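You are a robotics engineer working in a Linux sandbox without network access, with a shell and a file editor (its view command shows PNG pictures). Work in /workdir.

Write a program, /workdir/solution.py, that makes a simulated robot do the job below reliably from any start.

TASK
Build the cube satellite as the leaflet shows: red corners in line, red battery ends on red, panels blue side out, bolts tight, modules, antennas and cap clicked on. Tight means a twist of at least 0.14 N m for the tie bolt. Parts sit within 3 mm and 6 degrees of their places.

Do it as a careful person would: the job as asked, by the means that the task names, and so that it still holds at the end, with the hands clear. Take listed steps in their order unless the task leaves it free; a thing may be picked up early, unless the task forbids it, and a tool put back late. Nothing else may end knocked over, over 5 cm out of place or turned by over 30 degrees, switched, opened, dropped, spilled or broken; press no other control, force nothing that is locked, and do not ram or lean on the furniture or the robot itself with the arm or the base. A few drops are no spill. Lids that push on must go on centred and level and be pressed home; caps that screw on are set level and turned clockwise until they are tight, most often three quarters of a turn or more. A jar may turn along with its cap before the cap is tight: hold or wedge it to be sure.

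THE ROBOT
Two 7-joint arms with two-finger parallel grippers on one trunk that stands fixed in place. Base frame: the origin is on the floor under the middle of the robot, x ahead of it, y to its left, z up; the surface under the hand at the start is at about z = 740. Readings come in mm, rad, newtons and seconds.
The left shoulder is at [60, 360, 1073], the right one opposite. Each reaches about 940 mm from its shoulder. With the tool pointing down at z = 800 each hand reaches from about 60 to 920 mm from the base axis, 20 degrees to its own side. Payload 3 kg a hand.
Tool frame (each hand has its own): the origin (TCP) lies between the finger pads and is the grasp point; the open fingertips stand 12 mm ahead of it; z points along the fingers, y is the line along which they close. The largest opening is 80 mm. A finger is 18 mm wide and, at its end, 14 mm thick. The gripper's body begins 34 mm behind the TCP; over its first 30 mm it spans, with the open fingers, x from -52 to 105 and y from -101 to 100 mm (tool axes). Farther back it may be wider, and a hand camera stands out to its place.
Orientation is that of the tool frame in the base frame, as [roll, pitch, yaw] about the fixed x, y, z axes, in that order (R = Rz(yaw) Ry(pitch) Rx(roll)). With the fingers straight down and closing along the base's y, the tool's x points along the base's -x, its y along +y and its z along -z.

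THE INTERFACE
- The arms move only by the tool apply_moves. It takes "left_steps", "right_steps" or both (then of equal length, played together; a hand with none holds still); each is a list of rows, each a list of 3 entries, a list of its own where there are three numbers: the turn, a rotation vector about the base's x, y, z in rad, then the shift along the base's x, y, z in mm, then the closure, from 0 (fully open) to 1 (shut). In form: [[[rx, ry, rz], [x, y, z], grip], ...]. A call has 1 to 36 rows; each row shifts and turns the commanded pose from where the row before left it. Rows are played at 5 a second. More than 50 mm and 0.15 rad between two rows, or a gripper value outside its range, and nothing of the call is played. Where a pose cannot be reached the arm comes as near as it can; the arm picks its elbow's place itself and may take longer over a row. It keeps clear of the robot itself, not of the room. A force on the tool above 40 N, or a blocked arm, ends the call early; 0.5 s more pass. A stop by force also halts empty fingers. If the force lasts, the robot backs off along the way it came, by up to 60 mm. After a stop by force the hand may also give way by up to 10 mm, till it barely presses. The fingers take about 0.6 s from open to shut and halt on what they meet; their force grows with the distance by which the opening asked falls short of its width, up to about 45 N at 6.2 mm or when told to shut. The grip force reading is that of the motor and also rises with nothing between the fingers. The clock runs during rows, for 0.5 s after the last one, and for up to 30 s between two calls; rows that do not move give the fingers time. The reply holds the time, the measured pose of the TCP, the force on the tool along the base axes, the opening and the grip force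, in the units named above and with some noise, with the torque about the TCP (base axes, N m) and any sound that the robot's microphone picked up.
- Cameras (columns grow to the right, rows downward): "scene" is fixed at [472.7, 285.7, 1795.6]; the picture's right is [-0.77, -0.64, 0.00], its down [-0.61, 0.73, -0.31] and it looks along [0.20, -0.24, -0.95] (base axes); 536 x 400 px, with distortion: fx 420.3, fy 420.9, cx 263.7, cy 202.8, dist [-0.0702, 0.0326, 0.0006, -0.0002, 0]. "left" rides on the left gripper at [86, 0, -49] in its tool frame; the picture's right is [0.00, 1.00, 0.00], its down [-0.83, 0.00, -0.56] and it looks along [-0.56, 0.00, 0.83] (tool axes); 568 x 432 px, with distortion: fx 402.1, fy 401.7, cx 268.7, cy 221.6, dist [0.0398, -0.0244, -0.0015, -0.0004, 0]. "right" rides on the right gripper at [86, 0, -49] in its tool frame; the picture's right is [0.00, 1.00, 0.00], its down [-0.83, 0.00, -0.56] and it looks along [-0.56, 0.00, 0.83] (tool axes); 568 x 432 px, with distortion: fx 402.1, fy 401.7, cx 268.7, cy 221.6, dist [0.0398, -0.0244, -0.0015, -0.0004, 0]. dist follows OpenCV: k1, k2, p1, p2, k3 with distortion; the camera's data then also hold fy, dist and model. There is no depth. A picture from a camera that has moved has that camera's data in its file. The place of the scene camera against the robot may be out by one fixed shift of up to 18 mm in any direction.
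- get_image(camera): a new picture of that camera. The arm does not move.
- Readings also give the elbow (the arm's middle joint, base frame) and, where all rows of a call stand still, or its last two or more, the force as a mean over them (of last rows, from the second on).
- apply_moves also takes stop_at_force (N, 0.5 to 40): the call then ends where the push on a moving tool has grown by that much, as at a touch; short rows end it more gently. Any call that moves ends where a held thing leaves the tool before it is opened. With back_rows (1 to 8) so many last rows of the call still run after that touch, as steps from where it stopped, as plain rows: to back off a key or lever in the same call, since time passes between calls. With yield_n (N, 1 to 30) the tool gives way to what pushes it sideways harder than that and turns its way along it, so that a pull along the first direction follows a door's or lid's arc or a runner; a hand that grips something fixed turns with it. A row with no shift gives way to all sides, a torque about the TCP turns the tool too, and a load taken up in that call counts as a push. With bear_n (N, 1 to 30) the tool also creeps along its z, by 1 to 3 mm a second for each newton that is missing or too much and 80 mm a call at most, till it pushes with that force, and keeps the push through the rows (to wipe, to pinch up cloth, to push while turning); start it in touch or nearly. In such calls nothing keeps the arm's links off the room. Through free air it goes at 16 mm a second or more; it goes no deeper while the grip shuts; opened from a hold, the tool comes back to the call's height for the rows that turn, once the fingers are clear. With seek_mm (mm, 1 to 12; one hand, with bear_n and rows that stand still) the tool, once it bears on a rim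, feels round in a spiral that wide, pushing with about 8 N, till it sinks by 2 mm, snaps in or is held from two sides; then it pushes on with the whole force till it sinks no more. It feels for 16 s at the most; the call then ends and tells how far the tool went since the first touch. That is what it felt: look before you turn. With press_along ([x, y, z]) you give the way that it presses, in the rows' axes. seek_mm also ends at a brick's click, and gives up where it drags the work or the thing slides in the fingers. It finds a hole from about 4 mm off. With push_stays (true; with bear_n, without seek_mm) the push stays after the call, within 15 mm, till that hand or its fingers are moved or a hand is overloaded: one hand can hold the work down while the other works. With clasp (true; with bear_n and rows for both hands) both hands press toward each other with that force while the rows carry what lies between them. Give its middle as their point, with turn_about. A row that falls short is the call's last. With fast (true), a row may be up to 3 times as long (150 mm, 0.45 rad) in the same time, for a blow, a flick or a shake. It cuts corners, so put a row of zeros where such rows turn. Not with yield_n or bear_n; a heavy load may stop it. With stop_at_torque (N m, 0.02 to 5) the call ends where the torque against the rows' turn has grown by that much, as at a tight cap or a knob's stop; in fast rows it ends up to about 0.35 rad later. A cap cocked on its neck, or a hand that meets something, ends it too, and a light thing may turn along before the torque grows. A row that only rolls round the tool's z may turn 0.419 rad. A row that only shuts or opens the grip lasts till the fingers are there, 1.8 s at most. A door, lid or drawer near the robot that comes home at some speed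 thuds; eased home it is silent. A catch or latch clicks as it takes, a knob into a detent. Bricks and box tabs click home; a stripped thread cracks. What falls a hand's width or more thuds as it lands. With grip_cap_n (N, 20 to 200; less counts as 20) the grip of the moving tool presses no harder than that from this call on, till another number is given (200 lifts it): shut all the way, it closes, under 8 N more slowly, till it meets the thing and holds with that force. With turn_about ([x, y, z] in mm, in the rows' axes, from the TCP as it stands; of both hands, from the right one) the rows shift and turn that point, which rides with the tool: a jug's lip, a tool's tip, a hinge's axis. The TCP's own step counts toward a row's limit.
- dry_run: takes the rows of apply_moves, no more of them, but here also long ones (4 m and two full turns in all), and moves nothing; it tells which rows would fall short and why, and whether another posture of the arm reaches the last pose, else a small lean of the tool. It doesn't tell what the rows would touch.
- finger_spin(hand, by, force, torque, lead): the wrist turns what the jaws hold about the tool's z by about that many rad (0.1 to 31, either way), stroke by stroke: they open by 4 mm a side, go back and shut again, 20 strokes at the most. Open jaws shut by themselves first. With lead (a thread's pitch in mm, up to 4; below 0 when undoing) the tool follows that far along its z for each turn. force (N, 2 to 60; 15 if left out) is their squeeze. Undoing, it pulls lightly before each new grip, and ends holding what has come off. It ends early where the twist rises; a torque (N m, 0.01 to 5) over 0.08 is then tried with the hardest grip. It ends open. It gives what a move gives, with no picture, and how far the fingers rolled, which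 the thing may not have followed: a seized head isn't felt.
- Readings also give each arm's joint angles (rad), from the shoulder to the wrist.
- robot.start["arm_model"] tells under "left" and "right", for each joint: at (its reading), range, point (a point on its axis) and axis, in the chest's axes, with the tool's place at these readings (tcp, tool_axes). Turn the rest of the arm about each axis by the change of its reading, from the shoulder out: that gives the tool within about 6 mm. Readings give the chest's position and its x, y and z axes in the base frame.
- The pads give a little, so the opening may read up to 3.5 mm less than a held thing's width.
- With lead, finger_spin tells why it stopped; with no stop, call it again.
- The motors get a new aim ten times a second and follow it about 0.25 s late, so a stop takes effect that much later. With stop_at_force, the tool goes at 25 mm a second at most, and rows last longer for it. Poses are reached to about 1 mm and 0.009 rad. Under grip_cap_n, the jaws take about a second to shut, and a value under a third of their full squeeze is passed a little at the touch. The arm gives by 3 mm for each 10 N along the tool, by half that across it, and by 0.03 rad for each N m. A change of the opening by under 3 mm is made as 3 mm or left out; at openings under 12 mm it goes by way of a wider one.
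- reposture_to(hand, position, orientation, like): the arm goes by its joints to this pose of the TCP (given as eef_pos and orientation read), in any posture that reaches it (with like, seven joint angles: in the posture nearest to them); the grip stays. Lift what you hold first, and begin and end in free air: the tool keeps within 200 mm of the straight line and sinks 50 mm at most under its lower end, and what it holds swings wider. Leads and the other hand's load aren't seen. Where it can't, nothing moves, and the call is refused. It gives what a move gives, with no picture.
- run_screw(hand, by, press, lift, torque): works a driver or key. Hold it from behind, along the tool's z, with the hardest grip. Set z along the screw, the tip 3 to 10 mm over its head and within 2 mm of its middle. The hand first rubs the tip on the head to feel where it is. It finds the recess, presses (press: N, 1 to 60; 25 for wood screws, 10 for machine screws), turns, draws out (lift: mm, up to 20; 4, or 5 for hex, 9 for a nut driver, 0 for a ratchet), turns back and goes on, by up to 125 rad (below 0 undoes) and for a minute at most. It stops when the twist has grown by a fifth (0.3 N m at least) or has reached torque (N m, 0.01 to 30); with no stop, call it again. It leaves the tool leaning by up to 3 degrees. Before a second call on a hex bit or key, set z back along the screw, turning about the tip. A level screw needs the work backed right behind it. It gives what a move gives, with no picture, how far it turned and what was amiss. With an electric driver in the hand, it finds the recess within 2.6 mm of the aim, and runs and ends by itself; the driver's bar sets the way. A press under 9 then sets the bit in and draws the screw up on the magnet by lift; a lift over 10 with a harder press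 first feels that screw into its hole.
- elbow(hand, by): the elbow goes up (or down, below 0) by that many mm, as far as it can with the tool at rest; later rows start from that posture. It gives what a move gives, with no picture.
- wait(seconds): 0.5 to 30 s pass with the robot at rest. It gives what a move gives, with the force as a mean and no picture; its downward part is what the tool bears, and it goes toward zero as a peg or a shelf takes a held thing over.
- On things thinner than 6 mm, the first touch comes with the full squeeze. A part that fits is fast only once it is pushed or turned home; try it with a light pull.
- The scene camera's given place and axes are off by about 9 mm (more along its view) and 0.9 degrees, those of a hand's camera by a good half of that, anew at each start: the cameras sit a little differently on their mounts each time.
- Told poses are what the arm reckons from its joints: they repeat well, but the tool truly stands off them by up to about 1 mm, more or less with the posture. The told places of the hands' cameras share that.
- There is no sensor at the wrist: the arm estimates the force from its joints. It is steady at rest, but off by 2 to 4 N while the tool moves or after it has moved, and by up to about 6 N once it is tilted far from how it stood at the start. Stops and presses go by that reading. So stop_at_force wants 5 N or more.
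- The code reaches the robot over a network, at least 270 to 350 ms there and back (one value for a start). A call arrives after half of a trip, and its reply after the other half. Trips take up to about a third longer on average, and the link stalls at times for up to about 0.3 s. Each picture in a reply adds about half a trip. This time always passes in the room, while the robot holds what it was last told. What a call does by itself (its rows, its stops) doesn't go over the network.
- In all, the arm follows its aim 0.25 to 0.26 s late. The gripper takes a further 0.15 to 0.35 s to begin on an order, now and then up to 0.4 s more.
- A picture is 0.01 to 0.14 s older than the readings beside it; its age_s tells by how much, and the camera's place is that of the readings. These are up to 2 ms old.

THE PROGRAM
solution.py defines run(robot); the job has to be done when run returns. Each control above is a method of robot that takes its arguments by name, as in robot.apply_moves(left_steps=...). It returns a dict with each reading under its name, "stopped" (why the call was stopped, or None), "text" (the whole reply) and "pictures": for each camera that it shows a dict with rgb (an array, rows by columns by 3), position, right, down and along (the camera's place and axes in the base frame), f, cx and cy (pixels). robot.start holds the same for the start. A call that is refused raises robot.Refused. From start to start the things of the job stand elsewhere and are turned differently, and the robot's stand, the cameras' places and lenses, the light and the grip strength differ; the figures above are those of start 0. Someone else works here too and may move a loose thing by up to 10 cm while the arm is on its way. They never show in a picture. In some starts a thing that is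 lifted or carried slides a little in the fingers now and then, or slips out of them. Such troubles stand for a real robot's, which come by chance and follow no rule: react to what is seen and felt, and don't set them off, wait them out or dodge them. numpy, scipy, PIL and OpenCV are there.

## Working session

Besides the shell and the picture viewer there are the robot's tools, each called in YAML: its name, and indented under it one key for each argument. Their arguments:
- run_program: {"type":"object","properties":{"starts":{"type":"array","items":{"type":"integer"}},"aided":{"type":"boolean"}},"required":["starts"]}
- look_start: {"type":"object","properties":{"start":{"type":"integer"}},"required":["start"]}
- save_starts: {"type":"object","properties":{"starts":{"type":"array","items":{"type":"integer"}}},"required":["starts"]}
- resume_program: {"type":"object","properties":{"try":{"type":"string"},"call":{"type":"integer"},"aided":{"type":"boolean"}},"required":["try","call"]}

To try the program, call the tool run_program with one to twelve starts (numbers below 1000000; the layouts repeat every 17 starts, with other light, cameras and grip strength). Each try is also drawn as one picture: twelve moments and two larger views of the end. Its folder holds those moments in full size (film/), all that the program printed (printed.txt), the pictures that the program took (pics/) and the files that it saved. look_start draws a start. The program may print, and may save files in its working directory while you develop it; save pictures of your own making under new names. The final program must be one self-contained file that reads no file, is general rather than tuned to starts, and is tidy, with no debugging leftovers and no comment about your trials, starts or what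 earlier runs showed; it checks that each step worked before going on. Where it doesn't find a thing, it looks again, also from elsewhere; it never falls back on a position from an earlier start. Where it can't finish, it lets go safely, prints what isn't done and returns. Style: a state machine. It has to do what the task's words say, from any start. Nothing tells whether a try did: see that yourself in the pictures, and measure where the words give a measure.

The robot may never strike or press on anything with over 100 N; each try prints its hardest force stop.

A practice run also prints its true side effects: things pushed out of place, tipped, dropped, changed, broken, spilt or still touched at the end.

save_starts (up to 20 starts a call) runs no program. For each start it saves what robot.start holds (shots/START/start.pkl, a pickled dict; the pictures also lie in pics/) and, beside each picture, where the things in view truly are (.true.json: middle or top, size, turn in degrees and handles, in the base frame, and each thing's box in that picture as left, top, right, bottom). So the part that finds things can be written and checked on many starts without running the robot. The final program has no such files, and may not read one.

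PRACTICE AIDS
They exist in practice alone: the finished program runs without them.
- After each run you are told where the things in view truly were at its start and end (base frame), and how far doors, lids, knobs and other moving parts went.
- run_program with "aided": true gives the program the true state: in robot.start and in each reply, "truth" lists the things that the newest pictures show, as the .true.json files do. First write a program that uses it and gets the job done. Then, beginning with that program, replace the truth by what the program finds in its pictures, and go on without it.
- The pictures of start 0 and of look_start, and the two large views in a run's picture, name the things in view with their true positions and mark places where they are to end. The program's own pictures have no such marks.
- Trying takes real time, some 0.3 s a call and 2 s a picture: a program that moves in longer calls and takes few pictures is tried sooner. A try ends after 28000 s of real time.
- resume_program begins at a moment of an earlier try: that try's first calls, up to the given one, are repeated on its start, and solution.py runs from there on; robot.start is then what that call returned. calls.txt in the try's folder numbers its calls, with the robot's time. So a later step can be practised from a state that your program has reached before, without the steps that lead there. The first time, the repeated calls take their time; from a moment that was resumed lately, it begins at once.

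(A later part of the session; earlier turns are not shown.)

```bash
cd /workdir; cat src/h_job.py
```

```text
# ------------------------------------------------------- the state machine

MOST_TRIES = 16
TOUCH, NUDGE, PRESS = 6, 8, 27
TIGHT, TIGHT_ENOUGH = 0.2, 0.16
# Distance, side and lean of the views for calibration, and the point of the jig that each aims at.
JIG_VIEWS = [(240, 80, 10, (0, 0, 0)), (290, 40, -12, (0, -60, 0)), (180, 15, 4, (-10, 0, 0)),
             (250, 0, 20, (0, 50, 0)), (290, -40, -12, (-40, 0, 0)), (240, -80, 10, (0, 0, 0)),
             (190, -30, -12, (-20, -20, 0)), (220, 55, -12, (0, 0, 0))]
# A spiral of shifts along and across the camera's view that are tried while a part does not go in.
FEELERS = [(0.33 * k ** 0.65 * np.cos(2.4 * k), 0.17 * k ** 0.65 * np.sin(2.4 * k)) for k in [0, *range(32)]]


class Job:
    """Each state is a method that returns the next state."""

    def __init__(self, robot):
        self.world = World()
        self.hands = Hands(robot, self.world)
        self.todo = list(self.world.places)
        self.part = self.move = self.origin = self.held = self.gripped = self.mishap = None
        self.tries = self.tries_at_pick = self.presses = self.feeler = 0
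        self.barred, self.error = Counter(), np.zeros(3)

    @property
    def arm(self):
        return self.hands.arm

    @property
    def grip_key(self):
        return self.move.arm.side, self.move.grip.hand.tobytes()

    @property
    def height(self):
        """How high the held part is above its seat."""
        return self.arm.pose[2, 3] - self.hand_at(0)[2, 3]

    @property
    def loose_bolts(self):
        return [part for part in self.world.parts if part.name == 'bolt' and part.place and not part.fast]

    @property
    def open_places(self):
        """The places that are left in the leaflet's first open step."""
        return [place for place in self.todo if place.kind is self.todo[0].kind]

    def planner(self, part, **options):
        return Planner(self.world, self.hands.arms, part, self.barred, **options)

    def run(self):
        state = self.find_jig
        while state:
            state = self.step(state)

    def step(self, state):
        try:
            return state()
        except Mishap as mishap:
            self.mishap = mishap
            self.tries += 1
            return self.recover if self.tries < MOST_TRIES else self.give_up

    # Finding the things

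    def jig_in(self, picture):
        jig = self.world.jig
        fits = search([picture], jig.shape, [at(z=22)], [], UNCALIBRATED, TABLE + np.array([-9, 0, 9]))
        return fits[0].pose if fits and is_sure(fits[0], jig.shape) else None

    def find_jig(self):
        for picture in itertools.chain(map(Arm.look, self.hands.arms), self.hands.sweep()):
            where = self.jig_in(picture)
            if where is not None:
                self.world.jig.seen_at(at(*where[:2, 3], TABLE + 22, yaw_of(where)))
                return self.calibrate
        raise Mishap('the jig is not in sight')

    def jig_views(self, arm):
        """Pictures of the jig from many sides, each with the jig's pose before the camera."""
        jig, views = self.world.jig, []
        for distance, side, lean, offset in JIG_VIEWS:
            picture = self.hands.view(arm, placed(jig.pose, offset), distance, side + 5 * self.tries, lean)
            where = self.jig_in(picture) if picture else None
            if where is not None:
                views.append((picture, inv(picture.camera) @ refine([picture], jig.shape, where, [], LOOSE).pose))
            if len(views) == 6:
                break
        return views

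    def calibrate(self):
        """Finds how each camera sits on its hand, from views of the jig and of the finger pads."""
        jig, pads = self.world.jig, self.world.pads
        for arm in self.hands.arms:
            views = self.jig_views(arm)
            if len(views) < 3:
                raise Mishap('the jig shows in too few views')
            sightings = [(jig.shape, seen, picture.hand) for picture, seen in views]
            mount, where = calibrate(sightings, jig.pose)
            # Only the fingers stand still from picture to picture.
            still = dict(views[0][0].raw, rgb=np.median([picture.raw['rgb'] for picture, _ in views], axis=0))
            fit = track([Picture(still, pose(), mount, arm.gain)], pads, pose(), [], PADS)
            if fit.edges > 0.6:
                mount, where = calibrate(sightings + [(pads, inv(mount) @ fit.pose, None)], jig.pose)
            if np.median([apart(picture.hand @ mount @ seen, where)[0] for picture, seen in views]) > 2.5:
                raise Mishap('the views of the jig do not agree')
            if arm is self.hands.arms[0]:
                jig.seen_at(at(*where[:2, 3], TABLE + 22, yaw_of(where)))
            arm.mount = mount
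            arm.correct_by(jig.pose[:3, 3] - where[:3, 3])
        self.world.calibrated = True
        return self.survey

    def whole_in(self, picture, shape, rest):
        """The pose of a shape that stands on the table in full view, or None."""
        for fit in search([picture], shape, [rest], self.world.scene()):
            inside = picture.sample(picture.valid, picture.project(placed(fit.pose, shape.skin))[0]).mean()
            if is_sure(fit, shape) and inside > 0.9 and self.world.is_vacant(shape, fit.pose):
                return fit.pose
        return None

    def survey(self):
        world = self.world
        missing = [thing for thing in world.holders + world.parts if thing.pose is None and not world.holder_of(thing)]
        for picture in self.hands.sweep():
            for thing in missing:
                if thing in world.holders:
                    self.find_holder(thing, picture)
                else:
                    where = self.whole_in(picture, thing.shape, thing.kind.rests[0])
                    if where is not None:
                        thing.seen_at(where)
            missing = [thing for thing in missing if thing.pose is None]
            if not missing:
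                break
        if any(holder.pose is None for holder in world.holders):
            raise Mishap('not in sight: ' + ', '.join(thing.name for thing in missing))
        return self.take_stock

    def find_holder(self, holder, picture):
        """Finds a full holder anew, and which way round each part stands in it."""
        parts = [part for part in self.world.parts if part.kind is holder.holds]
        for thing in [holder] + parts:
            thing.pose = None
        where = self.whole_in(picture, holder.full, holder.rest)
        if where is None:
            return False
        holder.seen_at(where @ inv(holder.rest))
        for part, slot in zip(parts, holder.slots):
            part.seen_at(slot[0].pose)
        for part, slot in zip(parts, holder.slots):
            fits = [refine([picture], part.shape, place.pose, self.world.scene(part), LEANING) for place in slot]
            if merit(fits[1]) > merit(fits[0]) + 0.25:
                part.seen_at(slot[1].pose)
        return True

    def take_stock(self):
        """Looks straight at each holder, since at a picture's edge one slot may pass for the next."""
        for holder in self.world.holders:
            pictures = self.hands.views_of(placed(holder.pose @ holder.rest, holder.full.centre), 290)
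            if not any(self.find_holder(holder, picture) for picture in pictures):
                raise Mishap(f'the {holder.name} is not where it seemed')
        self.world.mark_area()
        self.tries = 0
        return self.choose

    def likely_spots(self, part):
        """Yields where a lost part was last, then wherever something like it shows."""
        if part.last_seen is not None:
            yield part.last_seen
        for picture in self.hands.sweep():
            fits = search([picture], part.shape, part.kind.rests, self.world.scene(), LOOSE)
            for fit in fits[:2]:
                if merit(fit) > 0.85 * part.shape.sure and self.world.is_vacant(part.shape, fit.pose):
                    yield placed(fit.pose, part.shape.centre)

    def locate(self):
        self.part.pose = None
        for spot in self.likely_spots(self.part):
            where = self.world.find_in(list(self.hands.views_of(spot, 240)), self.part.kind)
            if where is not None:
                self.part.seen_at(where)
                return self.choose
        self.tries += 3
        raise Mishap(f'the {self.part.name} is not in sight')

    # Taking a part to its place

    def choose(self):
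        """Decides what to do next for the first open step of the leaflet."""
        if not self.todo:
            return self.finish
        if self.tries >= MOST_TRIES:
            return self.give_up
        if self.loose_bolts and self.todo[0].kind.name != 'bolt':
            return self.tighten
        kind = self.todo[0].kind
        parts = [part for part in self.world.parts if part.kind is kind and not part.place]
        for self.part in self.world.parts:
            if self.part.pose is None and (self.part.kind is kind or self.part.last_seen is not None):
                return self.locate
        for self.part in parts:
            for place in self.open_places:
                height = place.height_of(self.part)
                if height is not None:
                    self.move = NO_MOVE._replace(place=place)
                    if kind.name == 'panel':
                        return self.seat
                    if self.is_home(height):
                        return self.accept
                    if self.presses < 3:
                        return self.press
        holder = self.world.holder_of(parts[0])
        strays = [part for part in parts if holder and holder.seat_of(part) is None]
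        places = self.open_places if strays else self.todo[:1]
        plans = [(self.planner(part).plan(part.pose, places), part) for part in strays or parts]
        self.move, self.part = min(plans, key=lambda plan: plan[0].cost)
        return self.approach if self.move.arm else self.make_room

    def ways_out(self):
        """Yields parts with moves that help where no grip serves: the part itself, or one that is in the way."""
        part, places, planner = self.part, self.open_places, self.planner(self.part)
        others = [other for other in self.world.parts if other is not part and other.pose is not None and not other.place]
        yield from ((part, move) for move in planner.moves_aside() if planner.plan(move.place.pose, places).arm)
        for other in others:
            if (norm(other.last_seen - part.last_seen) < 90 + other.shape.radius and not self.world.holder_of(other)
                    and self.planner(part, ignored=other).plan(part.pose, places).arm):
                yield from ((other, move) for move in self.planner(other).moves_aside())
        moves = self.planner(part, rough=True).moves_aside()
        yield from ((part, move) for move in moves if planner.plan(move.place.pose, places).arm)
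        for some, other in itertools.product((places[:1], places[1:]), others):
            if some and other.kind is part.kind:
                yield other, self.planner(other).plan(other.pose, some)

    def make_room(self):
        for part, move in self.ways_out():
            if move.arm:
                self.part, self.move = part, move
                return self.approach
        return self.drag

    def drag(self):
        """Draws a part that no grip gets at into the open, with the shut fingers resting on it."""
        arm, hand, shift = next(self.planner(self.part).drags(), [None] * 3)
        self.tries += 1
        if arm is None:
            self.part.pose = None
            self.tries += 2
            raise Mishap(f'no grip takes the {self.part.name} to its place')
        self.hands.travel(arm, shifted(hand, UP * 20), 0)
        self.part.pose, self.part.last_seen = None, self.part.last_seen + shift
        if arm.move(shifted(hand, -UP * 10), step=2.5, force=TOUCH):
            arm.wipe(shift, NUDGE)
        arm.rise(HOVER, step=10)
        return self.locate

    def is_home(self, height):
        place = self.move.place
        if place.kind.clicks:
            return height < 2.5 and self.part.fast or height < 1.2 and self.presses >= 2
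        return height < place.leeway

    def approach(self):
        """Looks at the part from just above it."""
        part, move = self.part, self.move
        put = move.place.above(move.place.release) @ move.spin @ inv(part.pose) @ move.hand
        self.hands.take_turn(move.arm)
        if self.grip_key not in self.barred and not move.arm.reaches(move.hand, put):
            self.barred[self.grip_key] += 1
            return self.choose
        self.hands.travel(move.arm, shifted(move.hand, UP * HOVER), move.grip.opening)
        where = part.kind.unspun(self.close_look(move.arm.look()), part.pose)
        hand = where @ inv(part.pose) @ move.hand
        miss, angle = apart(hand, move.hand)
        part.seen_at(where)
        if miss > 8 or angle > 8 or move.arm.slack(hand) < 2:
            self.tries += 0.5
            return self.choose
        self.move = move._replace(hand=hand)
        return self.pick

    def close_look(self, picture):
        """The part's pose by a picture from nearby. One in a holder is measured against its seat."""
        part, holder, scene = self.part, self.world.holder_of(self.part), self.world.scene(self.part)
        seat = holder.seat_of(part) if holder else None
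        if seat is not None:
            error = self.world.anchor(picture, holder)
            fit = track([picture], part.shape, seat, scene, holder.play, pose(seat[:3, 3], holder.pose[:3, :3]))
            return shifted(fit.pose if confirms(fit, part.shape, seat, 7) else seat, error)
        fit = track([picture], part.shape, part.pose, scene, CLOSE_UP)
        if not confirms(fit, part.shape, part.pose):
            part.pose = None
            raise Mishap(f'the {part.name} is not where it was')
        return fit.pose

    def pick(self):
        arm, part, hand, grip = self.arm, self.part, self.move.hand, self.move.grip
        back = unit(UP - hand[2, 1] * hand[:3, 1])  # Upward, but square to the line on which the jaws close.
        arm.move(shifted(hand, back * (HOVER - 8)), step=10)
        touched = arm.move(shifted(hand, back * 3 * grip.thin), step=5, force=TOUCH + 1)
        if grip.thin and not touched:
            arm.move(shifted(hand, back * -5), step=1, force=TOUCH)
        if arm.pose[2, 3] > hand[2, 3] + 3:
            if self.tries:
                self.barred[self.grip_key] += 1
                part.pose = None
            raise Mishap(f'the fingers met something above the {part.name}')
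        if touched and not grip.thin:
            arm.rise(1.5)
        arm.jaws(0)
        if grip.rough and arm.gap > 2:
            grip = grip._replace(width=arm.gap + 1)
        if arm.stopped or abs(arm.gap + 1 - grip.width) > 3.5:
            arm.jaws(grip.opening)
            part.pose = None
            raise Mishap(f'the fingers missed the {part.name}')
        # The jaws centre the part between them.
        self.held = self.gripped = shifted(inv(hand) @ part.pose, placed(inv(arm.pose), hand[:3, 3]) * (1, 0, 1))
        self.move, self.origin = self.move._replace(grip=grip), Place(part.kind, None, part.pose, 0)
        part.pose, part.fast = None, False
        self.presses, self.feeler, self.error, self.tries_at_pick = 0, 0, np.zeros(3), self.tries
        arm.rise(self.world.ground().hand_lift(arm.aim, 0, 0, 0).clip(0) + 8, step=8)
        return self.bring if part.shape.radius < 60 and self.move.place in self.todo else self.carry

    def bring(self):
        """Takes a small part out to the open strip before the jig, and low along it, where a fall does no harm."""
        arm, shape, load = self.arm, self.part.shape, (self.part.shape, self.held)
        strip = self.world.jig.pose[0, 3] - 140
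        for hand, step in ((arm.aim, 40), (self.hand_at(0), 20)):
            where = hand @ self.held
            hand = shifted(hand, (strip - placed(where, shape.centre)[0], 0, TABLE + 24 - shape.lowest(where)))
            hand = shifted(hand, UP * max(self.world.ground().headroom(hand, 0, load), 0))
            if np.isfinite(arm.strain(hand)):
                self.hands.travel(arm, hand, 0, load, step)
        return self.carry

    def hand_at(self, height):
        """The hand's pose that has the held part that high above its seat."""
        return shifted(self.move.place.above(height), self.error) @ self.move.spin @ inv(self.held)

    def carry(self):
        self.hands.travel(self.arm, self.hand_at(self.move.place.mouth + 17), 0, (self.part.shape, self.held))
        if self.arm.gap < self.move.grip.width - 6:
            raise Slip(f'the {self.part.name} is no longer between the fingers')
        return self.lower if self.move.grip.rough else self.align

    def align(self):
        """Measures the part in the fingers before two backgrounds, and its host beside it."""
        arm, shape, place = self.arm, self.part.shape, self.move.place
        earlier = arm.look()
        arm.move(self.hand_at(place.mouth + 9), step=8)
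        picture = arm.look()
        earlier.taken_from(picture.hand)
        expected = picture.hand @ self.gripped
        where = self.part.kind.unspun(in_fingers([picture, earlier], shape, expected, []), expected)
        self.held = inv(picture.hand) @ where
        if place.host:
            self.error = self.world.anchor(picture, place.host, (shape, where))
        miss, angle = apart(self.hand_at(place.mouth + 9), arm.pose)
        if miss < 5 and angle < 3:
            return self.lower
        planner = self.planner(self.part)
        move = planner.with_part_held(arm, self.held, self.move.grip.width, [place])
        self.tries += 0.5
        if move is NO_MOVE or self.tries > self.tries_at_pick + 4:
            return self.set_aside
        self.move = self.move._replace(spin=move.spin)
        return self.carry

    def lower(self):
        """Brings the part down into its place, and tells by the height whether it went in."""
        arm, place = self.arm, self.move.place
        across = unit(np.cross(UP, arm.pose[:3, 3] - placed(arm.pose, arm.mount[:3, 3])))
        along, aside = FEELERS[self.feeler]
        shift = along * np.cross(across, UP) + aside * across
        above, end = shifted(self.hand_at(place.mouth + 2.5), shift), place.release or -2.5
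        arm.clicked = False
        arm.move(shifted(arm.aim, UP * (above[2, 3] - arm.aim[2, 3])), above, step=5)
        touched = arm.move(shifted(self.hand_at(max(place.mouth - 7, end)), shift), step=1.5, force=TOUCH)
        if not touched and end < place.mouth - 7:
            arm.move(shifted(self.hand_at(end), shift), step=2 if end < 0 else 4, force=TOUCH + 1)
        entered = not place.mouth or self.height < place.inside
        pushed = entered and place in self.todo and place.kind.clicks
        if pushed:
            arm.move(shifted(self.hand_at(-10), shift), step=1.5, force=PRESS)
            entered = arm.clicked or self.height < place.inside - 1
        if entered:
            return self.release
        self.feeler += 1
        if self.feeler % 7 != 2 and self.feeler < len(FEELERS) and not pushed:
            return self.lower
        arm.rise(self.hand_at(place.mouth + 17)[2, 3] - arm.aim[2, 3], step=6)
        if self.feeler < len(FEELERS):
            return self.align
        self.tries += 2
        self.mishap = Mishap(f'the {self.part.name} does not go in')
        return self.set_aside

    def release(self):
        arm, grip, place, ground = self.arm, self.move.grip, self.move.place, self.world.ground()
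        openings = [gap for gap in (max(grip.width + 7, 14), grip.width + 4.5, grip.width + 3)
                    if ground.lift(fingers(round(gap, 1)), arm.pose, 1) < 0]
        arm.jaws(min(openings[0], grip.opening) if openings else grip.width + 2)
        self.part.last_seen = placed(arm.pose @ self.held, self.part.shape.centre)
        self.held = None
        arm.move(shifted(arm.aim, UP * 15), step=5)
        arm.rise(HOVER - 15)
        self.part.fast = arm.clicked
        self.tries += 0.5
        if not place.host:
            return self.locate
        if place.host in self.world.holders or place.kind.name == 'panel':
            self.part.seen_at(place.pose @ self.move.spin)
            return self.choose
        return self.check

    def check(self):
        """Looks where the part has come to rest; from more sides unless it seems to be on its seat."""
        part, place, scene = self.part, self.move.place, self.world.scene(self.part)
        seat = place.pose @ self.move.spin if part.pose is None else part.kind.unspun(place.pose, part.pose)
        pictures = []
        for picture in itertools.chain([self.arm.look()], self.hands.views_of(placed(seat, part.shape.centre), 190)):
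            if place.host:
                self.world.anchor(picture, place.host, (part.shape, seat))
            pictures.append(picture)
            rough = max((refine(pictures, part.shape, shifted(seat, UP * height), scene, FIXED, reaches=(4, 2))
                         for height in np.arange(0, place.mouth + 3, 2.5)), key=merit)
            fit = track(pictures, part.shape, rough.pose, scene, SETTLED)
            fit = fit if merit(fit) > merit(rough) + 0.05 else rough
            shift, angle = part.kind.apart(fit.pose, seat)
            if confirms(fit, part.shape, seat) and norm(shift[:2]) < 2 and angle < 4 and shift[2] < place.leeway:
                break
        if not confirms(fit, part.shape, seat):
            return self.locate
        part.seen_at(fit.pose)
        return self.choose

    def press(self):
        """Pushes a part that has entered its place home with the shut fingers."""
        part, place = self.part, self.move.place
        highest = part.shape.skin[:, 2].max() if abs(part.pose[2, 2]) > 0.7 else part.shape.skin[:, 0].max()
        top = pose(part.pose[:3, 3] + highest * (part.pose[:3, 2] if abs(part.pose[2, 2]) > 0.7 else UP))
        arm, hand = self.planner(part).working_pose(top @ PUSHES, 0)
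        self.hands.travel(arm, shifted(hand, UP * 20), 0)
        arm.move(shifted(hand, UP * 5), step=6)
        arm.clicked = False
        force = PRESS + 5 * self.presses if part.kind.clicks else NUDGE
        self.presses += 1
        arm.move(shifted(hand, -UP * (place.height_of(part) + 0.65 * force)), step=2, force=force)
        arm.move(shifted(hand, UP * HOVER), step=15)
        part.fast |= arm.clicked
        arm.jaws(50)
        return self.check

    def seat(self):
        """Follows a panel down its grooves with the shut fingers, and feels where its top comes to rest."""
        part, place = self.part, self.move.place
        below_top = part.shape.skin[:, 2].max() - 5
        hands = np.concatenate([pose(placed(place.pose, (-5, y, below_top))) @ PUSHES for y in (0, -12, 12)])
        crosswise = abs(hands[:, :3, 1] @ place.pose[:3, 0]) > 0.6
        arm, hand = self.planner(part).working_pose(hands[crosswise], 0)
        self.hands.travel(arm, shifted(hand, UP * (place.release + 20)), 0)
        touched = arm.move(hand, step=3, force=NUDGE + 3 * self.presses)
        height = arm.pose[2, 3] - hand[2, 3] - 5
        arm.rise(HOVER, step=15)
        arm.jaws(50)
        self.presses += 1
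        if abs(height) < 3:
            return self.accept
        if touched and height > 0 and self.presses < 4:
            return self.seat
        part.pose = None
        raise Mishap('a panel is not down in its grooves')

    def accept(self):
        part, place = self.part, self.move.place
        part.seen_at(place.pose)
        part.place, part.fast = place, False
        self.todo.remove(place)
        self.tries = self.presses = 0
        self.barred.clear()
        return self.choose

    def tighten(self):
        """Turns a bolt down its thread until its twist rises. The hand leans no more than its reach demands."""
        bolt = self.part = self.loose_bolts[0]
        hands = pose(bolt.pose[:3, 3]) @ TURNING
        arm, hand = self.planner(bolt).working_pose(hands, 30, 180 - tilt_of(hands))
        self.hands.travel(arm, shifted(hand, UP * HOVER), 30)
        hand = shifted(hand, self.world.anchor(arm.look(), bolt.place.host))
        arm.move(shifted(hand, UP * 18), step=15)
        for _ in range(4):
            head = hand[:3, 3] - UP * min(bolt.screwed_in, THREAD - 1.5)
            if arm.pose[2, 3] > head[2] + 1.5:
                arm.move(pose(head, arm.aim[:3, :3]), step=4, force=TOUCH + 1)
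            if arm.pose[2, 3] > head[2] + 3:
                raise Mishap('the fingers met something above the bolt')
            angle, twist = arm.spin(25, TIGHT, PITCH)
            bolt.screwed_in += angle / 2 / np.pi * PITCH
            bolt.fast = twist >= (TIGHT_ENOUGH if self.tries else TIGHT) and bolt.screwed_in > 0.85 * THREAD
            if bolt.fast:
                break
        arm.jaws(32)
        arm.rise(HOVER)
        if not bolt.fast:
            raise Mishap('a bolt does not come tight')
        self.tries = 0
        return self.choose

    # When something goes wrong, and the end

    def set_aside(self):
        """Puts the held part back into its holder or on the table, to take it anew."""
        planner = self.planner(self.part)
        stops = planner.holder_stops() or [stop for rest in self.part.kind.rests for stop in planner.table_stops(rest)]
        for some in (stops, [] if self.world.holder_of(self.part) else [self.origin]):
            move = planner.with_part_held(self.arm, self.held, self.move.grip.width,
                                          [stop for stop in some if stop is not self.move.place])
            if move.place:
                break
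        self.tries += 1
        if move is NO_MOVE or self.tries > MOST_TRIES + 2:
            return self.give_up
        self.move, self.feeler = self.move._replace(place=move.place, spin=move.spin), 0
        self.tries_at_pick = self.tries
        return self.carry

    def recover(self):
        """Gets the hand clear after a mishap and takes the job up again."""
        arm = self.arm
        if not self.world.surveyed:
            arm.rise(20)
            if self.world.jig.pose is None:
                return self.find_jig
            return self.survey if self.world.calibrated else self.calibrate
        if self.move.grip and self.part.pose is not None and self.move.arm is arm:
            self.barred[self.grip_key] += 1
        if self.held is not None and not isinstance(self.mishap, Slip):
            arm.rise(15, step=5)
            return self.carry if self.tries < self.tries_at_pick + 4 else self.set_aside
        if self.held is not None:
            self.part.last_seen = np.append(placed(arm.pose @ self.held, self.part.shape.centre)[:2], TABLE + 20)
            self.held = None
        elif arm.opening == 0 and self.move.grip:
            arm.jaws(self.move.grip.opening)
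        arm.rise(max(self.world.ground().hand_lift(arm.aim, arm.opening, 10, 10), 25), step=10)
        return self.choose

    def give_up(self):
        """Says why it stops. What the hand still holds is let go in touch with the table, or with what is below."""
        print(f'Stopped: {self.mishap}')
        arm = self.arm
        if self.held is not None and not isinstance(self.mishap, Slip):
            shape = self.part.shape
            for spot in self.world.free_spots(self.part):
                hand = shifted(arm.aim, np.append(spot, TABLE + 100) - placed(arm.aim @ self.held, shape.centre))
                if np.isfinite(arm.strain(hand)):
                    with contextlib.suppress(Mishap):
                        self.hands.travel(arm, hand, 0, (shape, self.held))
                        break
            with contextlib.suppress(Mishap):
                drop = shape.lowest(arm.aim @ self.held) - TABLE + 3
                arm.move(shifted(arm.aim, -UP * drop), step=5, force=TOUCH)
            arm.jaws(min(self.move.grip.width + 12, OPEN))
        with contextlib.suppress(Mishap):
            arm.rise(HOVER, step=10)
        return self.finish

    def finish(self):
        for arm in self.hands.arms:
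            try:
                self.hands.park(arm)
            except Mishap as mishap:
                print(f'The {arm.side} arm did not get back: {mishap}')
        left = [place.kind.name for place in self.todo] + ['tightening a bolt'] * len(self.loose_bolts)
        print('Not done: ' + ', '.join(left) if left else 'The satellite is built.')


def run(robot):
    Job(robot).run()
```

```bash
cd /workdir; cat src/e_parts.py src/f_world.py
```

```text
# ------------------------------------------------------------------- parts

# hand is the tool's pose in the part's frame. A rough grip lets the part square up between the jaws.
# For a thin grip the fingertips go down to what the part lies on.
Grip = namedtuple('Grip', 'hand width opening cost rough thin', defaults=[False, False])
HALF_TURN = (0, 180)
ANY_TURN = range(0, 360, 15)
# The shut fingers with the lower side of their tips on a point, and the fingers around a bolt's head.
PUSHES = np.array([tool(yaw=yaw, lean=lean) @ at(6 * np.sign(lean), 0, -12)
                   for yaw in ANY_TURN for lean in (0, -8, 8, -14, 14, -20, 20)])
TURNING = np.array([tool(z=114, yaw=yaw, lean=lean) for yaw in ANY_TURN for lean in (0, -3, -4, -5, -7)])


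def grips(frame, leans, width, opening, cost=0.0, back=None):
    """Grips that close along the frame's y and lean about it, the camera on either side.

    The fingertips end level with the frame or, given back, the pads are that far behind its origin.
    A raised camera is preferred: it sees best where a part stands over its place.
    """
    result = []
    for yaw, lean in itertools.product(HALF_TURN, leans):
        hand, angle = tool(yaw=yaw, lean=lean), np.radians(lean)
        hand = hand @ at(z=-3.5 - (back or 0))
        if back is None:
            hand = shifted(hand, UP * (8.5 * np.cos(angle) + 8.75 * abs(np.sin(angle))))
        result.append(Grip(frame @ hand, width, opening, cost + (0.4 - lean / 40) * (lean < 0)))
    return result


def rough_grips(shape, where):
    """Grips from above on a small part just as it lies, squarely or not, by its middle or near an end."""
    points, middle, options = placed(where, shape.skin), placed(where, shape.centre), []
    for yaw, along, depth in itertools.product(range(0, 180, 15), (0, -18, 18), (13, 8)):
        frame = at(*middle[:2], 0, yaw) @ at(along)
        x, y, z = placed(inv(frame), points).T
        level = max(z[abs(x) < 9].max(initial=0) - depth, TABLE + 2)
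        spanned, pinched = y[abs(x) < 9], y[(abs(x) < 9) & (z > level + 2)]
        if min(x.max(), -x.min()) > 6 and len(pinched) and np.ptp(pinched) > np.ptp(spanned) - 0.7:
            frame = inv(where) @ frame @ at(0, (spanned.min() + spanned.max()) / 2, level)
            options.append((round(np.ptp(spanned)), frame, abs(along) / 20 + 8 / depth))
    least = min([width for width, _, _ in options] + [45])
    return [grip._replace(rough=True) for width, frame, cost in options if width < least + 20
            for grip in grips(frame, (0, -15, 15, -30, 30, -42, 42), width, width + 8, cost + (width - least) / 15)]


class Kind:
    """A kind of part: how it is gripped, which turns leave it the same and how it can lie on the table.

    ways_up are pairs of pitch and roll, the usual one first.
    """

    def __init__(self, name, shape, all_grips, spins=(at(),), ways_up=((0, 0),), clicks=False):
        self.name, self.shape, self.grips, self.clicks = name, shape, all_grips, clicks
        self.spins, self.is_round = np.array(spins), len(spins) > 2
        self.rests = [self.lying(at(pitch=pitch, roll=roll)) for pitch, roll in ways_up]
        self.leanings = [self.lying(at(pitch=tip) @ at(yaw=yaw) @ rest)
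                         for rest in self.rests[1:] or self.rests for tip in (18, 36, 54, 72) for yaw in range(0, 360, 45)]

    def lying(self, where, level=0.0):
        return shifted(where, UP * (level - self.shape.lowest(where)))

    def flat(self, where):
        """The nearest pose in which the part rests on the table. It does not stay on end if it can lie."""
        rests = self.rests[1:] if self.shape.radius > 35 and self.rests[1:] else self.rests
        up = max(((rest @ spin)[2, :3] for rest in rests for spin in self.spins), key=lambda up: up @ where[2, :3])
        axes = Rotation.align_vectors([UP], [where[:3, :3] @ up])[0].as_matrix() @ where[:3, :3]
        return self.lying(pose(placed(where, self.shape.centre) - axes @ self.shape.centre, axes), TABLE)

    def levelled(self, where):
        """The same pose; a round part on its side is rolled until its x is level."""
        if not self.is_round or abs(where[2, 2]) > 0.7:
            return where
        x = unit(np.cross(UP, where[:3, 2]))
        return pose(where[:3, 3], np.transpose([x, np.cross(where[:3, 2], x), where[:3, 2]]))

    def unspun(self, where, before):
        """A newly fitted pose, or its twin that is turned most like the pose before."""
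        if not self.is_round:
            return min(where @ self.spins, key=lambda twin: apart(twin, before)[1])
        return pose(where[:3, 3], turn(np.cross(before[:3, 2], where[:3, 2])) @ before[:3, :3])

    def apart(self, a, b):
        """The shift of the middle from pose b to a and the angle between them, but for the part's symmetry."""
        shift = placed(a, self.shape.centre) - placed(b, self.shape.centre)
        if self.is_round:
            return shift, tilt_of(inv(a) @ b)
        return shift, min(apart(a, b @ spin)[1] for spin in self.spins)


def kinds(shapes):
    slight, any_way = (0, -10, 10, -20, 20), [*range(-180, 180, 10), -25, 25, -35, 35]
    steep = (0, -6, 6, -12, 12, -18, 18, -24, 24, -30, 30, -36, 36, -42, 42)
    sink = grips(at(12, 0, 9.5, 90), slight, 20, 32) + grips(at(20, 0, 12), steep, 36, 39, 1.2)
    block = grips(at(z=10), any_way, 30, 44, back=6) + grips(at(z=10, yaw=90), any_way, 16, 30, 1.5, back=6.5)
    lying = at(roll=-90) @ at(z=-5.5)
    sides = ((0, 0), (90, 0), (0, 90), (0, 180))
    two_ways, all_round = ([at(yaw=yaw) for yaw in yaws] for yaws in (HALF_TURN, ANY_TURN))
    upright = grips(at(z=71), steep, 70.4, 77, back=0) + grips(at(0, 0, 60, 90), steep, 2, 14, 0.5)
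    fallen = [grip._replace(thin=True) for side in (1, -1) for z in (73, 57, 42)
              for grip in grips(at(-0.5 * side, 0, z, 0, 90 * side), (0, -15, 15, -30, 30, 40, 47), 70.4, 79, 1)]
    return {kind.name: kind for kind in (
        Kind('yellow deck', shapes.yellow, grips(at(0, 0, 6.5, 90), slight + (-30, 30), 11.8, 28)),
        Kind('green deck', shapes.green, sink),
        Kind('blue deck', shapes.blue, sink),
        Kind('top plate', shapes.top, [grip for yaw in range(-60, 61, 15)
                                       for grip in grips(at(0, 0, 7.2, yaw), steep, 23.6, 40)]),
        Kind('orange module', shapes.orange, block, two_ways, sides, clicks=True),
        Kind('purple module', shapes.purple, block, two_ways, sides, clicks=True),
        Kind('cell', shapes.cell, grips(lying @ at(yaw=90), slight, 18, 30) + grips(lying, (0,), 64, 74, 0.5),
             all_round, ((0, 90),)),
        Kind('panel', shapes.panel, upright + fallen, (at(), at(z=82.8, roll=180)), ((0, 0), (90, 0), (-90, 0))),
        Kind('bolt', shapes.bolt, grips(at(z=98.5), steep[:9], 19.4, 30)
             + grips(at(z=105.5), (-40, 40), 19.4, 34, 2, back=6), all_round, ((0, 0), (0, 86))),
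        Kind('cap', shapes.cap, grips(at(z=8), any_way, 29, 44, back=5.5), all_round,
             ((0, 0), (0, 180), (0, 90)), clicks=True),
        Kind('antenna', shapes.antenna, grips(at(z=37), steep[:11], 4, 22)
             + grips(at(z=11), (-44, 44), 13.4, 24, 2, back=9), all_round, ((0, 0), (0, 90)), clicks=True))}


class Thing:
    """A part, a holder or the jig. Its pose is None while it is held or not found."""

    def __init__(self, name, shape, kind=None):
        self.name, self.shape, self.kind = name, shape, kind
        self.pose = self.last_seen = self.place = None
        self.fast, self.screwed_in = False, 0.0

    def seen_at(self, where):
        self.pose = self.kind.levelled(where) if self.kind else where
        self.last_seen = placed(where, self.shape.centre)


class Place:
    """Where a part can go: seat is its pose in the host's frame, or in the base frame.

    The part begins to enter at mouth, is surely in at inside and is let go at release, all heights above the seat.
    """

    def __init__(self, kind, host, seat, mouth, release=0.0, aside=0.0):
        self.kind, self.host, self.seat = kind, host, seat
        self.mouth, self.release, self.aside = mouth, release, aside
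        self.inside = min((mouth + release) / 2 + 0.6 * kind.clicks, release + 8)
        self.leeway = THREAD + 2 if kind.name == 'bolt' else 1.8

    @property
    def pose(self):
        return self.host.pose @ self.seat if self.host else self.seat

    def above(self, height):
        """The part's pose on its way in."""
        return shifted(self.pose, UP * height + self.aside * self.pose[:3, 0])

    def height_of(self, part):
        """How high a part stands above the seat, or None if it has not entered."""
        shift, angle = self.kind.apart(part.pose, self.pose)
        entered = norm(shift[:2]) < 2.5 + 0.05 * shift[2] and angle < 6 and shift[2] < self.mouth - 1
        return shift[2] if entered else None


class Holder(Thing):
    """A fixture that holds the parts of one kind at the start. play is their freedom in a slot."""

    def __init__(self, name, shape, kind, slots, mouth, release, patch, play):
        super().__init__(name, shape)
        self.holds, self.full, self.play = kind, filled(shape, kind.shape, slots, *patch), play
        self.rest = pose(axes=slots[0][:3, :3])
        self.slots = [[Place(kind, self, pose(slot[:3, 3]) @ at(yaw=yaw) @ self.rest, mouth, release)
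                       for yaw in HALF_TURN] for slot in slots]

    def seat_of(self, part):
        """The pose of the seat in which a part stands, or None."""
        for place in itertools.chain(*self.slots):
            shift, angle = part.kind.apart(part.pose, place.pose)
            if norm(shift) < 5.5 and angle < 6:
                return part.kind.unspun(place.pose, part.pose)
        return None


def leaflet(jig, parts):
    """The places of the parts, in the order of the leaflet."""
    yellow, green, blue, top, orange, purple, cell, panel, bolt, cap, antenna = (parts[name] for name in (
        'yellow deck', 'green deck', 'blue deck', 'top plate', 'orange module', 'purple module',
        'cell', 'panel', 'bolt', 'cap', 'antenna'))
    storey, socket = at(z=STOREY), at(-26, 0, 3.5)
    return [
        Place(yellow.kind, jig, at(), 5),
        *(Place(cell.kind, yellow, at(29.5 * side, 0, 12, roll=90), 14, 9.5, 1.5 * side) for side in (1, -1)),
        Place(green.kind, yellow, storey, 4.5),
        Place(orange.kind, green, socket, 5.5, 2),
        Place(blue.kind, green, storey, 4.5),
        Place(purple.kind, blue, socket, 5.5, 2),
        *(Place(panel.kind, blue, at(yaw=yaw) @ at(-SLOT, 0, -2 * STOREY), 3 * STOREY, 36)
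          for yaw in (-90, 180, 0, 90)),
        Place(top.kind, blue, storey, 4.5),
        *(Place(bolt.kind, top, at(HOLE * a, HOLE * b, -89), 95, 20) for a, b in CORNERS),
        Place(cap.kind, top, at(z=10), 11.5),
        *(Place(antenna.kind, top, at(x, 0, 6), 8) for x in (PEG, -PEG))]


# ------------------------------------------------------- world and planning

HOVER = 45.0
# hand is the tool's pose at the pick, spin the part's turn at its place.
Move = namedtuple('Move', 'cost arm grip hand spin place')
NO_MOVE = Move(np.inf, None, None, None, None, None)


def least_costly(moves):
    return min(moves, key=lambda move: move.cost)


class Ground:
    """The highest points of the things, for keeping the hand above them."""

    def __init__(self, scene, floor=TABLE):
        points = np.vstack([np.zeros((0, 3))] + [placed(where, shape.skin) for shape, where in scene])
        points = points[np.argsort(-points[:, 2])]
        self.points = points[np.unique(np.round(points[:, :2]) @ (1, 1e4), return_index=True)[1]]
        self.floor = floor

    def lift(self, body, where, margin):
        """How far a body has to rise to be above everything."""
        bottom, middle = body.lowest(where) - margin, placed(where, body.centre)
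        near = self.points[self.points[:, 2] > bottom]
        near = near[norm(near[:, :2] - middle[:2], axis=1) < body.radius + 2 * margin]
        hits = body.first_hit(placed(inv(where), near), where[2, :3], margin)
        return max(self.floor - bottom, -hits.min(initial=np.inf))

    def hand_lift(self, hand, opening, finger_margin, palm_margin):
        return max(self.lift(fingers(round(opening, 1)), hand, finger_margin), self.lift(PALM, hand, palm_margin))

    def crowding(self, hand, opening):
        """The cost of coming down to a pose of the hand; endless where it would touch."""
        if self.hand_lift(hand, opening, 0.2, 5) > 0:
            return np.inf
        return (1.5 * (self.lift(PALM, hand, 8) > 0)
                + 1.5 * (self.lift(fingers(round(opening, 1)), shifted(hand, -1.5 * UP), 0.2) > 0)
                + 0.5 * (self.lift(fingers(round(opening + 6, 1)), hand, 0.2) > 0))

    def headroom(self, hand, opening, load):
        """How far the hand has to rise to pass; load is a shape with its pose in the hand, or None."""
        return max(self.hand_lift(hand, opening, 12, 15), self.lift(load[0], hand @ load[1], 12) if load else -np.inf)

    def route(self, arm, goal, load):
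        """Poses that lead to a goal just high enough."""
        way = [arm.aim] + arm.between(arm.aim, goal, 30)
        heights = np.array([hand[2, 3] for hand in way])
        lifts = [self.headroom(hand, arm.opening, load) for hand in way]
        clear = np.maximum(heights, maximum_filter1d(heights + lifts, 3))
        clear = np.minimum(np.maximum.accumulate(clear), np.maximum.accumulate(clear[::-1])[::-1])
        way = [shifted(hand, UP * lift) for hand, lift in zip(way, clear - heights)]
        return way + [way[-1], goal] if clear[-1] > heights[-1] + 1 else way


class World:
    """All things and what is known of their poses."""

    def __init__(self):
        shapes = Catalogue()
        kind = kinds(shapes)
        self.jig, self.pads = Thing('jig', shapes.jig), shapes.pads
        self.holders = [
            Holder('cradle', shapes.cradle, kind['cell'], CELL_SLOTS, 5, 0, ('teal', 950),
                   (0.3, 2, 0.03, 0.002, 0.002, 0.01)),
            Holder('bolt block', shapes.bolt_block, kind['bolt'], BOLT_SLOTS, 40, 10, ('dark', 400), LEANING),
            Holder('antenna stand', shapes.antenna_stand, kind['antenna'], ANTENNA_SLOTS, 9, 0, ('yellow', 250),
                   (0.3, 0.3, 0.1, 0.03, 0.03, 0.001)),
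            Holder('panel rack', shapes.panel_rack, kind['panel'], PANEL_SLOTS, 12, 0, ('dark', 4000),
                   (0.08, 2, 0.08, 0.005, 0.05, 0.005))]
        counts = {holder.holds.name: len(holder.slots) for holder in self.holders}
        self.parts = [Thing(name, kind[name].shape, kind[name]) for name in kind for _ in range(counts.get(name, 1))]
        self.things = [self.jig] + self.holders + self.parts
        self.places = leaflet(self.jig, {part.name: part for part in self.parts})
        self.calibrated, self.area = False, None

    @property
    def surveyed(self):
        return self.area is not None

    def holder_of(self, part):
        return next((holder for holder in self.holders if holder.holds is part.kind), None)

    def scene(self, *without):
        return [(thing.shape, thing.pose) for thing in self.things if thing.pose is not None and thing not in without]

    def anchor(self, picture, host, *loose):
        """Corrects where a picture was taken by how a holder, or the jig with its storeys, shows in it.

        loose are things in the way, as shapes with rough poses. Gives the arm's error at that pose.
        """
        things = [host] if host in self.holders else [self.jig] + [
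            part for part in self.parts if part.place and part.name.endswith(('deck', 'plate'))]
        shape, where = stacked(*(thing.shape for thing in things)), things[0].pose
        picture.hiders += [(*thing, 1.5) for thing in loose]
        fit = track([picture], shape, where, self.scene(*things), FIXED)
        error = (fit.pose[:3, 3] - where[:3, 3]) * confirms(fit, shape, where)
        picture.taken_from(shifted(picture.hand, -error))
        return error

    def ground(self, *without):
        """Until all things are found, the hand stays above the tallest there could be."""
        return Ground(self.scene(*without), TABLE if self.surveyed else TABLE + 125)

    def is_vacant(self, shape, where, *without):
        """Whether a shape at this pose would be clear of the insides of the known things."""
        points, inside = placed(where, 0.9 * shape.skin[::5] + 0.1 * shape.centre), 0
        for other, other_where in self.scene(*without):
            local = placed(inv(other_where), points)
            if norm(local.mean(0) - other.centre) < other.radius + shape.radius:
                twin = other is shape and norm(local.mean(0) - shape.skin.mean(0)) < 12
                inside += twin + (other.colour_at(local) != '').mean()
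        return inside < 0.2

    def find_in(self, pictures, kind):
        """The pose of a stray part, or None. It may lie on the table, lean on something or lie on top of it."""
        shape, scene = kind.shape, self.scene()
        for rests, options in ((kind.rests, {}), (kind.leanings, {'freedom': LOOSE}), (kind.rests, {'split': True}),
                               (kind.rests, {'freedom': LOOSE, 'levels': TABLE + np.arange(4, 125, 11)})):
            fits = search(pictures, shape, rests, scene, **options)
            for fit in [fit for fit in fits if self.is_vacant(shape, fit.pose)][:3]:
                freer = track(pictures, shape, fit.pose, scene, LOOSE)
                fit = right_way_up(pictures, shape, freer if merit(freer) > merit(fit) + 0.08 else fit, scene)
                if is_sure(fit, shape) and fit.count > 0.3 * len(shape.edge) and self.is_vacant(shape, fit.pose):
                    return fit.pose
        return None

    def leaflet_risk(self, hands):
        """The cost of hand poses that reach to where the leaflet may lean, behind the jig."""
        corners = (hands @ np.transpose([(112, 0, -42, 1), (0, 101, -34, 1), (0, -101, -34, 1)]))
        beyond = corners[..., 0, :] - self.jig.pose[0, 3] - 135 - 0.55 * (corners[..., 2, :] - TABLE)
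        return np.clip(beyond.max(-1) / 20, 0, 1)

    def mark_area(self):
        """Notes two corners between which there is table: it bears the things, and stands about midway before us."""
        points = np.vstack([Ground(self.scene()).points[:, :2] * (1, side) for side in (1, -0.85)])
        self.area = np.array([points.min(0), points.max(0)])

    def is_on_table(self, shape, spot):
        return min(*(spot[:2] - self.area[0]), *(self.area[1] - spot[:2])) > 0.4 * shape.radius

    def free_spots(self, part):
        """A few spots on the table with room for a part and a hand, some for each arm."""
        grid = itertools.product(*map(np.arange, *self.area, (20, 20)))
        grid = np.array([spot for spot in grid if self.is_on_table(part.shape, spot)])
        points = self.ground(part).points[::4]
        needed = np.maximum(part.shape.radius, 75 * (points[:, 2] > TABLE + 36))
        room = np.array([(norm(points[:, :2] - spot, axis=1) - needed).min() for spot in grid])
        score = np.minimum(room, 70) - 0.12 * norm(grid - self.jig.pose[:2, 3], axis=1) - 0.1 * grid[:, 0]
        spots, to_the_left = [], []
        for index in np.argsort(-score):
            side = grid[index, 1] > self.jig.pose[1, 3] + 100
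            if room[index] > 5 and to_the_left.count(side) < 2 and all(norm(grid[index] - spot) > 90 for spot in spots):
                spots.append(grid[index])
                to_the_left.append(side)
        return spots


class Planner:
    """Chooses arm and grip for a part, and a stop on the way where no grip serves for both ends."""

    def __init__(self, world, arms, part, barred, ignored=None, rough=False):
        self.world, self.arms, self.part, self.barred = world, arms, part, barred
        self.kind = Kind(part.name, part.shape, rough_grips(part.shape, part.pose)) if rough else part.kind
        self.all_hands = self.kind.spins @ np.reshape([grip.hand for grip in self.kind.grips], (-1, 1, 4, 4))
        self.ground, self.spots, self.crowdings = world.ground(part, ignored), world.free_spots(part), {}

    def strain(self, arm, hands, rise):
        return arm.strain(hands, rise) + self.world.leaflet_risk(hands)

    def cheapest(self, hands, strains, opening):
        """The least cost among some poses of the hand, and the index of that pose."""
        best = np.inf, None
        for index in np.argsort(strains):
            if strains[index] >= best[0]:
                break
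            key = hands[index].tobytes(), opening
            if key not in self.crowdings:
                self.crowdings[key] = self.ground.crowding(hands[index], opening)
            if strains[index] + self.crowdings[key] < best[0]:
                best = strains[index] + self.crowdings[key], index
        return best

    def direct(self, start, place):
        """The best move from a pose of the part to a place."""
        picks, puts = start @ self.all_hands, place.above(place.release) @ self.all_hands
        options = []
        for arm in self.arms:
            here, there = self.strain(arm, picks, HOVER), self.strain(arm, puts, place.mouth - place.release + 15)
            for k, grip in enumerate(self.kind.grips):
                extra = grip.cost + 0.3 * arm.parked + 3 * self.barred[arm.side, grip.hand.tobytes()]
                options.append((extra + here[k].min() + there[k].min(), extra, arm, k, here[k], there[k]))
        best = NO_MOVE
        for least, extra, arm, k, here, there in sorted(options, key=lambda option: option[0]):
            if least >= best.cost:
                break
            grip = self.kind.grips[k]
            pick_cost, i = self.cheapest(picks[k], here, grip.opening)
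            put_cost, j = self.cheapest(puts[k], there + pick_cost, grip.width + 1.5)
            if extra + put_cost < best.cost:
                spin = self.kind.spins[j] @ inv(self.kind.spins[i])
                best = Move(extra + put_cost, arm, grip, picks[k, i], spin, place)
        return best

    def holder_stops(self):
        others = [part.pose[:3, 3] for part in self.world.parts if part is not self.part and part.pose is not None]
        holder = self.world.holder_of(self.part)
        return [place for slot in (holder.slots if holder else ()) for place in slot
                if all(norm(place.pose[:3, 3] - other) > 12 for other in others)]

    def table_stops(self, rest, tips=()):
        """Places on the table in a way of lying. A part set down tipped, but well short of its balance, falls flat."""
        def middle(pitch, roll):
            return placed(self.kind.lying(at(pitch=pitch, roll=roll) @ rest), self.kind.shape.centre)[2]

        rest = shifted(rest, -placed(rest, self.kind.shape.centre))
        tipped = [at()] + [at(pitch=pitch, roll=roll) for tip in tips for pitch, roll in ((tip, 0), (0, tip))
                           if middle(1.4 * pitch, 1.4 * roll) > middle(1.3 * pitch, 1.3 * roll)]
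        return [Place(self.kind, None, self.kind.lying(at(*spot, 0, yaw) @ tip @ rest, TABLE), 0)
                for spot in self.spots for yaw in range(0, 360, 45) for tip in tipped]

    def by_way_of(self, start, stops, places):
        best = NO_MOVE
        for stop in stops:
            first = self.direct(start, stop)
            if first.cost + 2 < best.cost:
                total = first.cost + 2 + min(self.direct(stop.pose, place).cost for place in places)
                best = least_costly([best, first._replace(cost=total)])
        return best

    def righting(self, start):
        """A move that lays a fallen part down nearer to its usual way up."""
        def askew(where):
            return np.degrees(np.arccos(np.clip(where[2, :3] @ self.kind.rests[0][2, :3], -1, 1)))

        rests = [rest for rest in self.kind.rests if askew(rest) < askew(start) - 30]
        stops = self.holder_stops() or [
            stop for rest in rests for stop in self.table_stops(rest, (-12, 12, -24, 24))]
        moves = [self.direct(start, stop) for stop in stops if askew(start) > 20]
        return min(moves, key=lambda move: move.cost + (askew(move.place.pose) / 20 if move.place else 0),
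                   default=NO_MOVE)

    def moves_aside(self):
        """The moves that take the part to a free spot and leave it the same way up, the best first."""
        moves = [self.direct(self.part.pose, stop) for stop in self.table_stops(self.part.kind.flat(self.part.pose))]
        return sorted((move for move in moves if move.arm), key=lambda move: move.cost)

    def can_pick(self, where):
        options = [*zip(self.kind.grips, where @ self.all_hands),
                   *((grip, where @ grip.hand[None]) for grip in rough_grips(self.part.shape, where))]
        return any(np.isfinite(self.cheapest(hands, self.strain(arm, hands, HOVER), grip.opening)[0])
                   for arm in self.arms for grip, hands in options)

    def fingers_on_part(self):
        """Arms with poses in which their shut fingers rest on the part, the easiest first."""
        shape, start = self.part.shape, self.part.pose
        alone, middle = Ground([(shape, start)]), placed(start, shape.centre)
        spots = [middle] + [0.6 * point + 0.4 * middle for point in placed(start, shape.skin[::len(shape.skin) // 6])]
        hands = [tool(*spot, yaw, lean) @ at(z=-12) for spot in spots for yaw in ANY_TURN for lean in (0, -15, 15, -30, 30)]
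        hands = np.array([shifted(hand, UP * alone.lift(fingers(0), hand, 0)) for hand in hands])
        options = [(strain + hand[2, 3] / 10, arm, hand) for arm in self.arms
                   for strain, hand in zip(self.strain(arm, hands, HOVER), hands) if np.isfinite(strain)]
        return [(arm, hand) for _, arm, hand in sorted(options, key=lambda option: option[0])
                if self.ground.hand_lift(hand, 0, 0.2, 6) < 0]

    def drags(self):
        """Yields arm, hand and a shift that drag the part to where it lies free and a grip gets at it."""
        shape, flat, touches = self.part.shape, self.kind.flat(self.part.pose), self.fingers_on_part()
        climb = self.ground.lift(shape, flat, 0) + 1
        for length, yaw in itertools.product((30, 50, 75, 105, 140, 180, 220, 260), ANY_TURN):
            way = np.linspace(0, length * at(yaw=yaw)[:3, 0], length // 12)[1:]
            end = shifted(flat, way[-1])
            if (self.world.is_on_table(shape, placed(end, shape.centre)) and self.ground.lift(shape, end, 4) < 4.1
                    and all(self.ground.lift(shape, shifted(flat, by), 0) < climb for by in way) and self.can_pick(end)):
                for arm, hand in touches:
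                    if np.isfinite(arm.strain(shifted(hand, way[-1]))) and all(
                            self.ground.hand_lift(shifted(hand, by), 0, 0.2, 8) < 0 for by in way):
                        yield arm, hand, way[-1]

    def plan(self, start, places):
        """The next move that brings the part from a pose nearer to one of the places."""
        move = least_costly(self.direct(start, place) for place in places)
        if move.arm is None:
            move = self.by_way_of(start, self.holder_stops() or self.table_stops(self.kind.rests[0]), places)
        return move if move.arm else self.righting(start)

    def with_part_held(self, arm, held, width, places):
        """The best place and turn for a part as it sits in the fingers."""
        best = NO_MOVE
        for place in places:
            hands = place.above(place.release) @ self.kind.spins @ inv(held)
            cost, k = self.cheapest(hands, self.strain(arm, hands, place.mouth - place.release + 15), width + 1.5)
            if cost < best.cost:
                best = NO_MOVE._replace(cost=cost, spin=self.kind.spins[k], place=place)
        return best

    def working_pose(self, hands, opening, costs=0):
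        """The arm and the pose among these that suit best for working on the part."""
        options = [(*self.cheapest(hands, costs + self.strain(arm, hands, 25) + 0.7 * arm.parked, opening), arm)
                   for arm in self.arms]
        cost, index, arm = min(options, key=lambda option: option[0])
        if index is None:
            raise Mishap(f'no hand gets at the {self.part.name}')
        return arm, hands[index]
```

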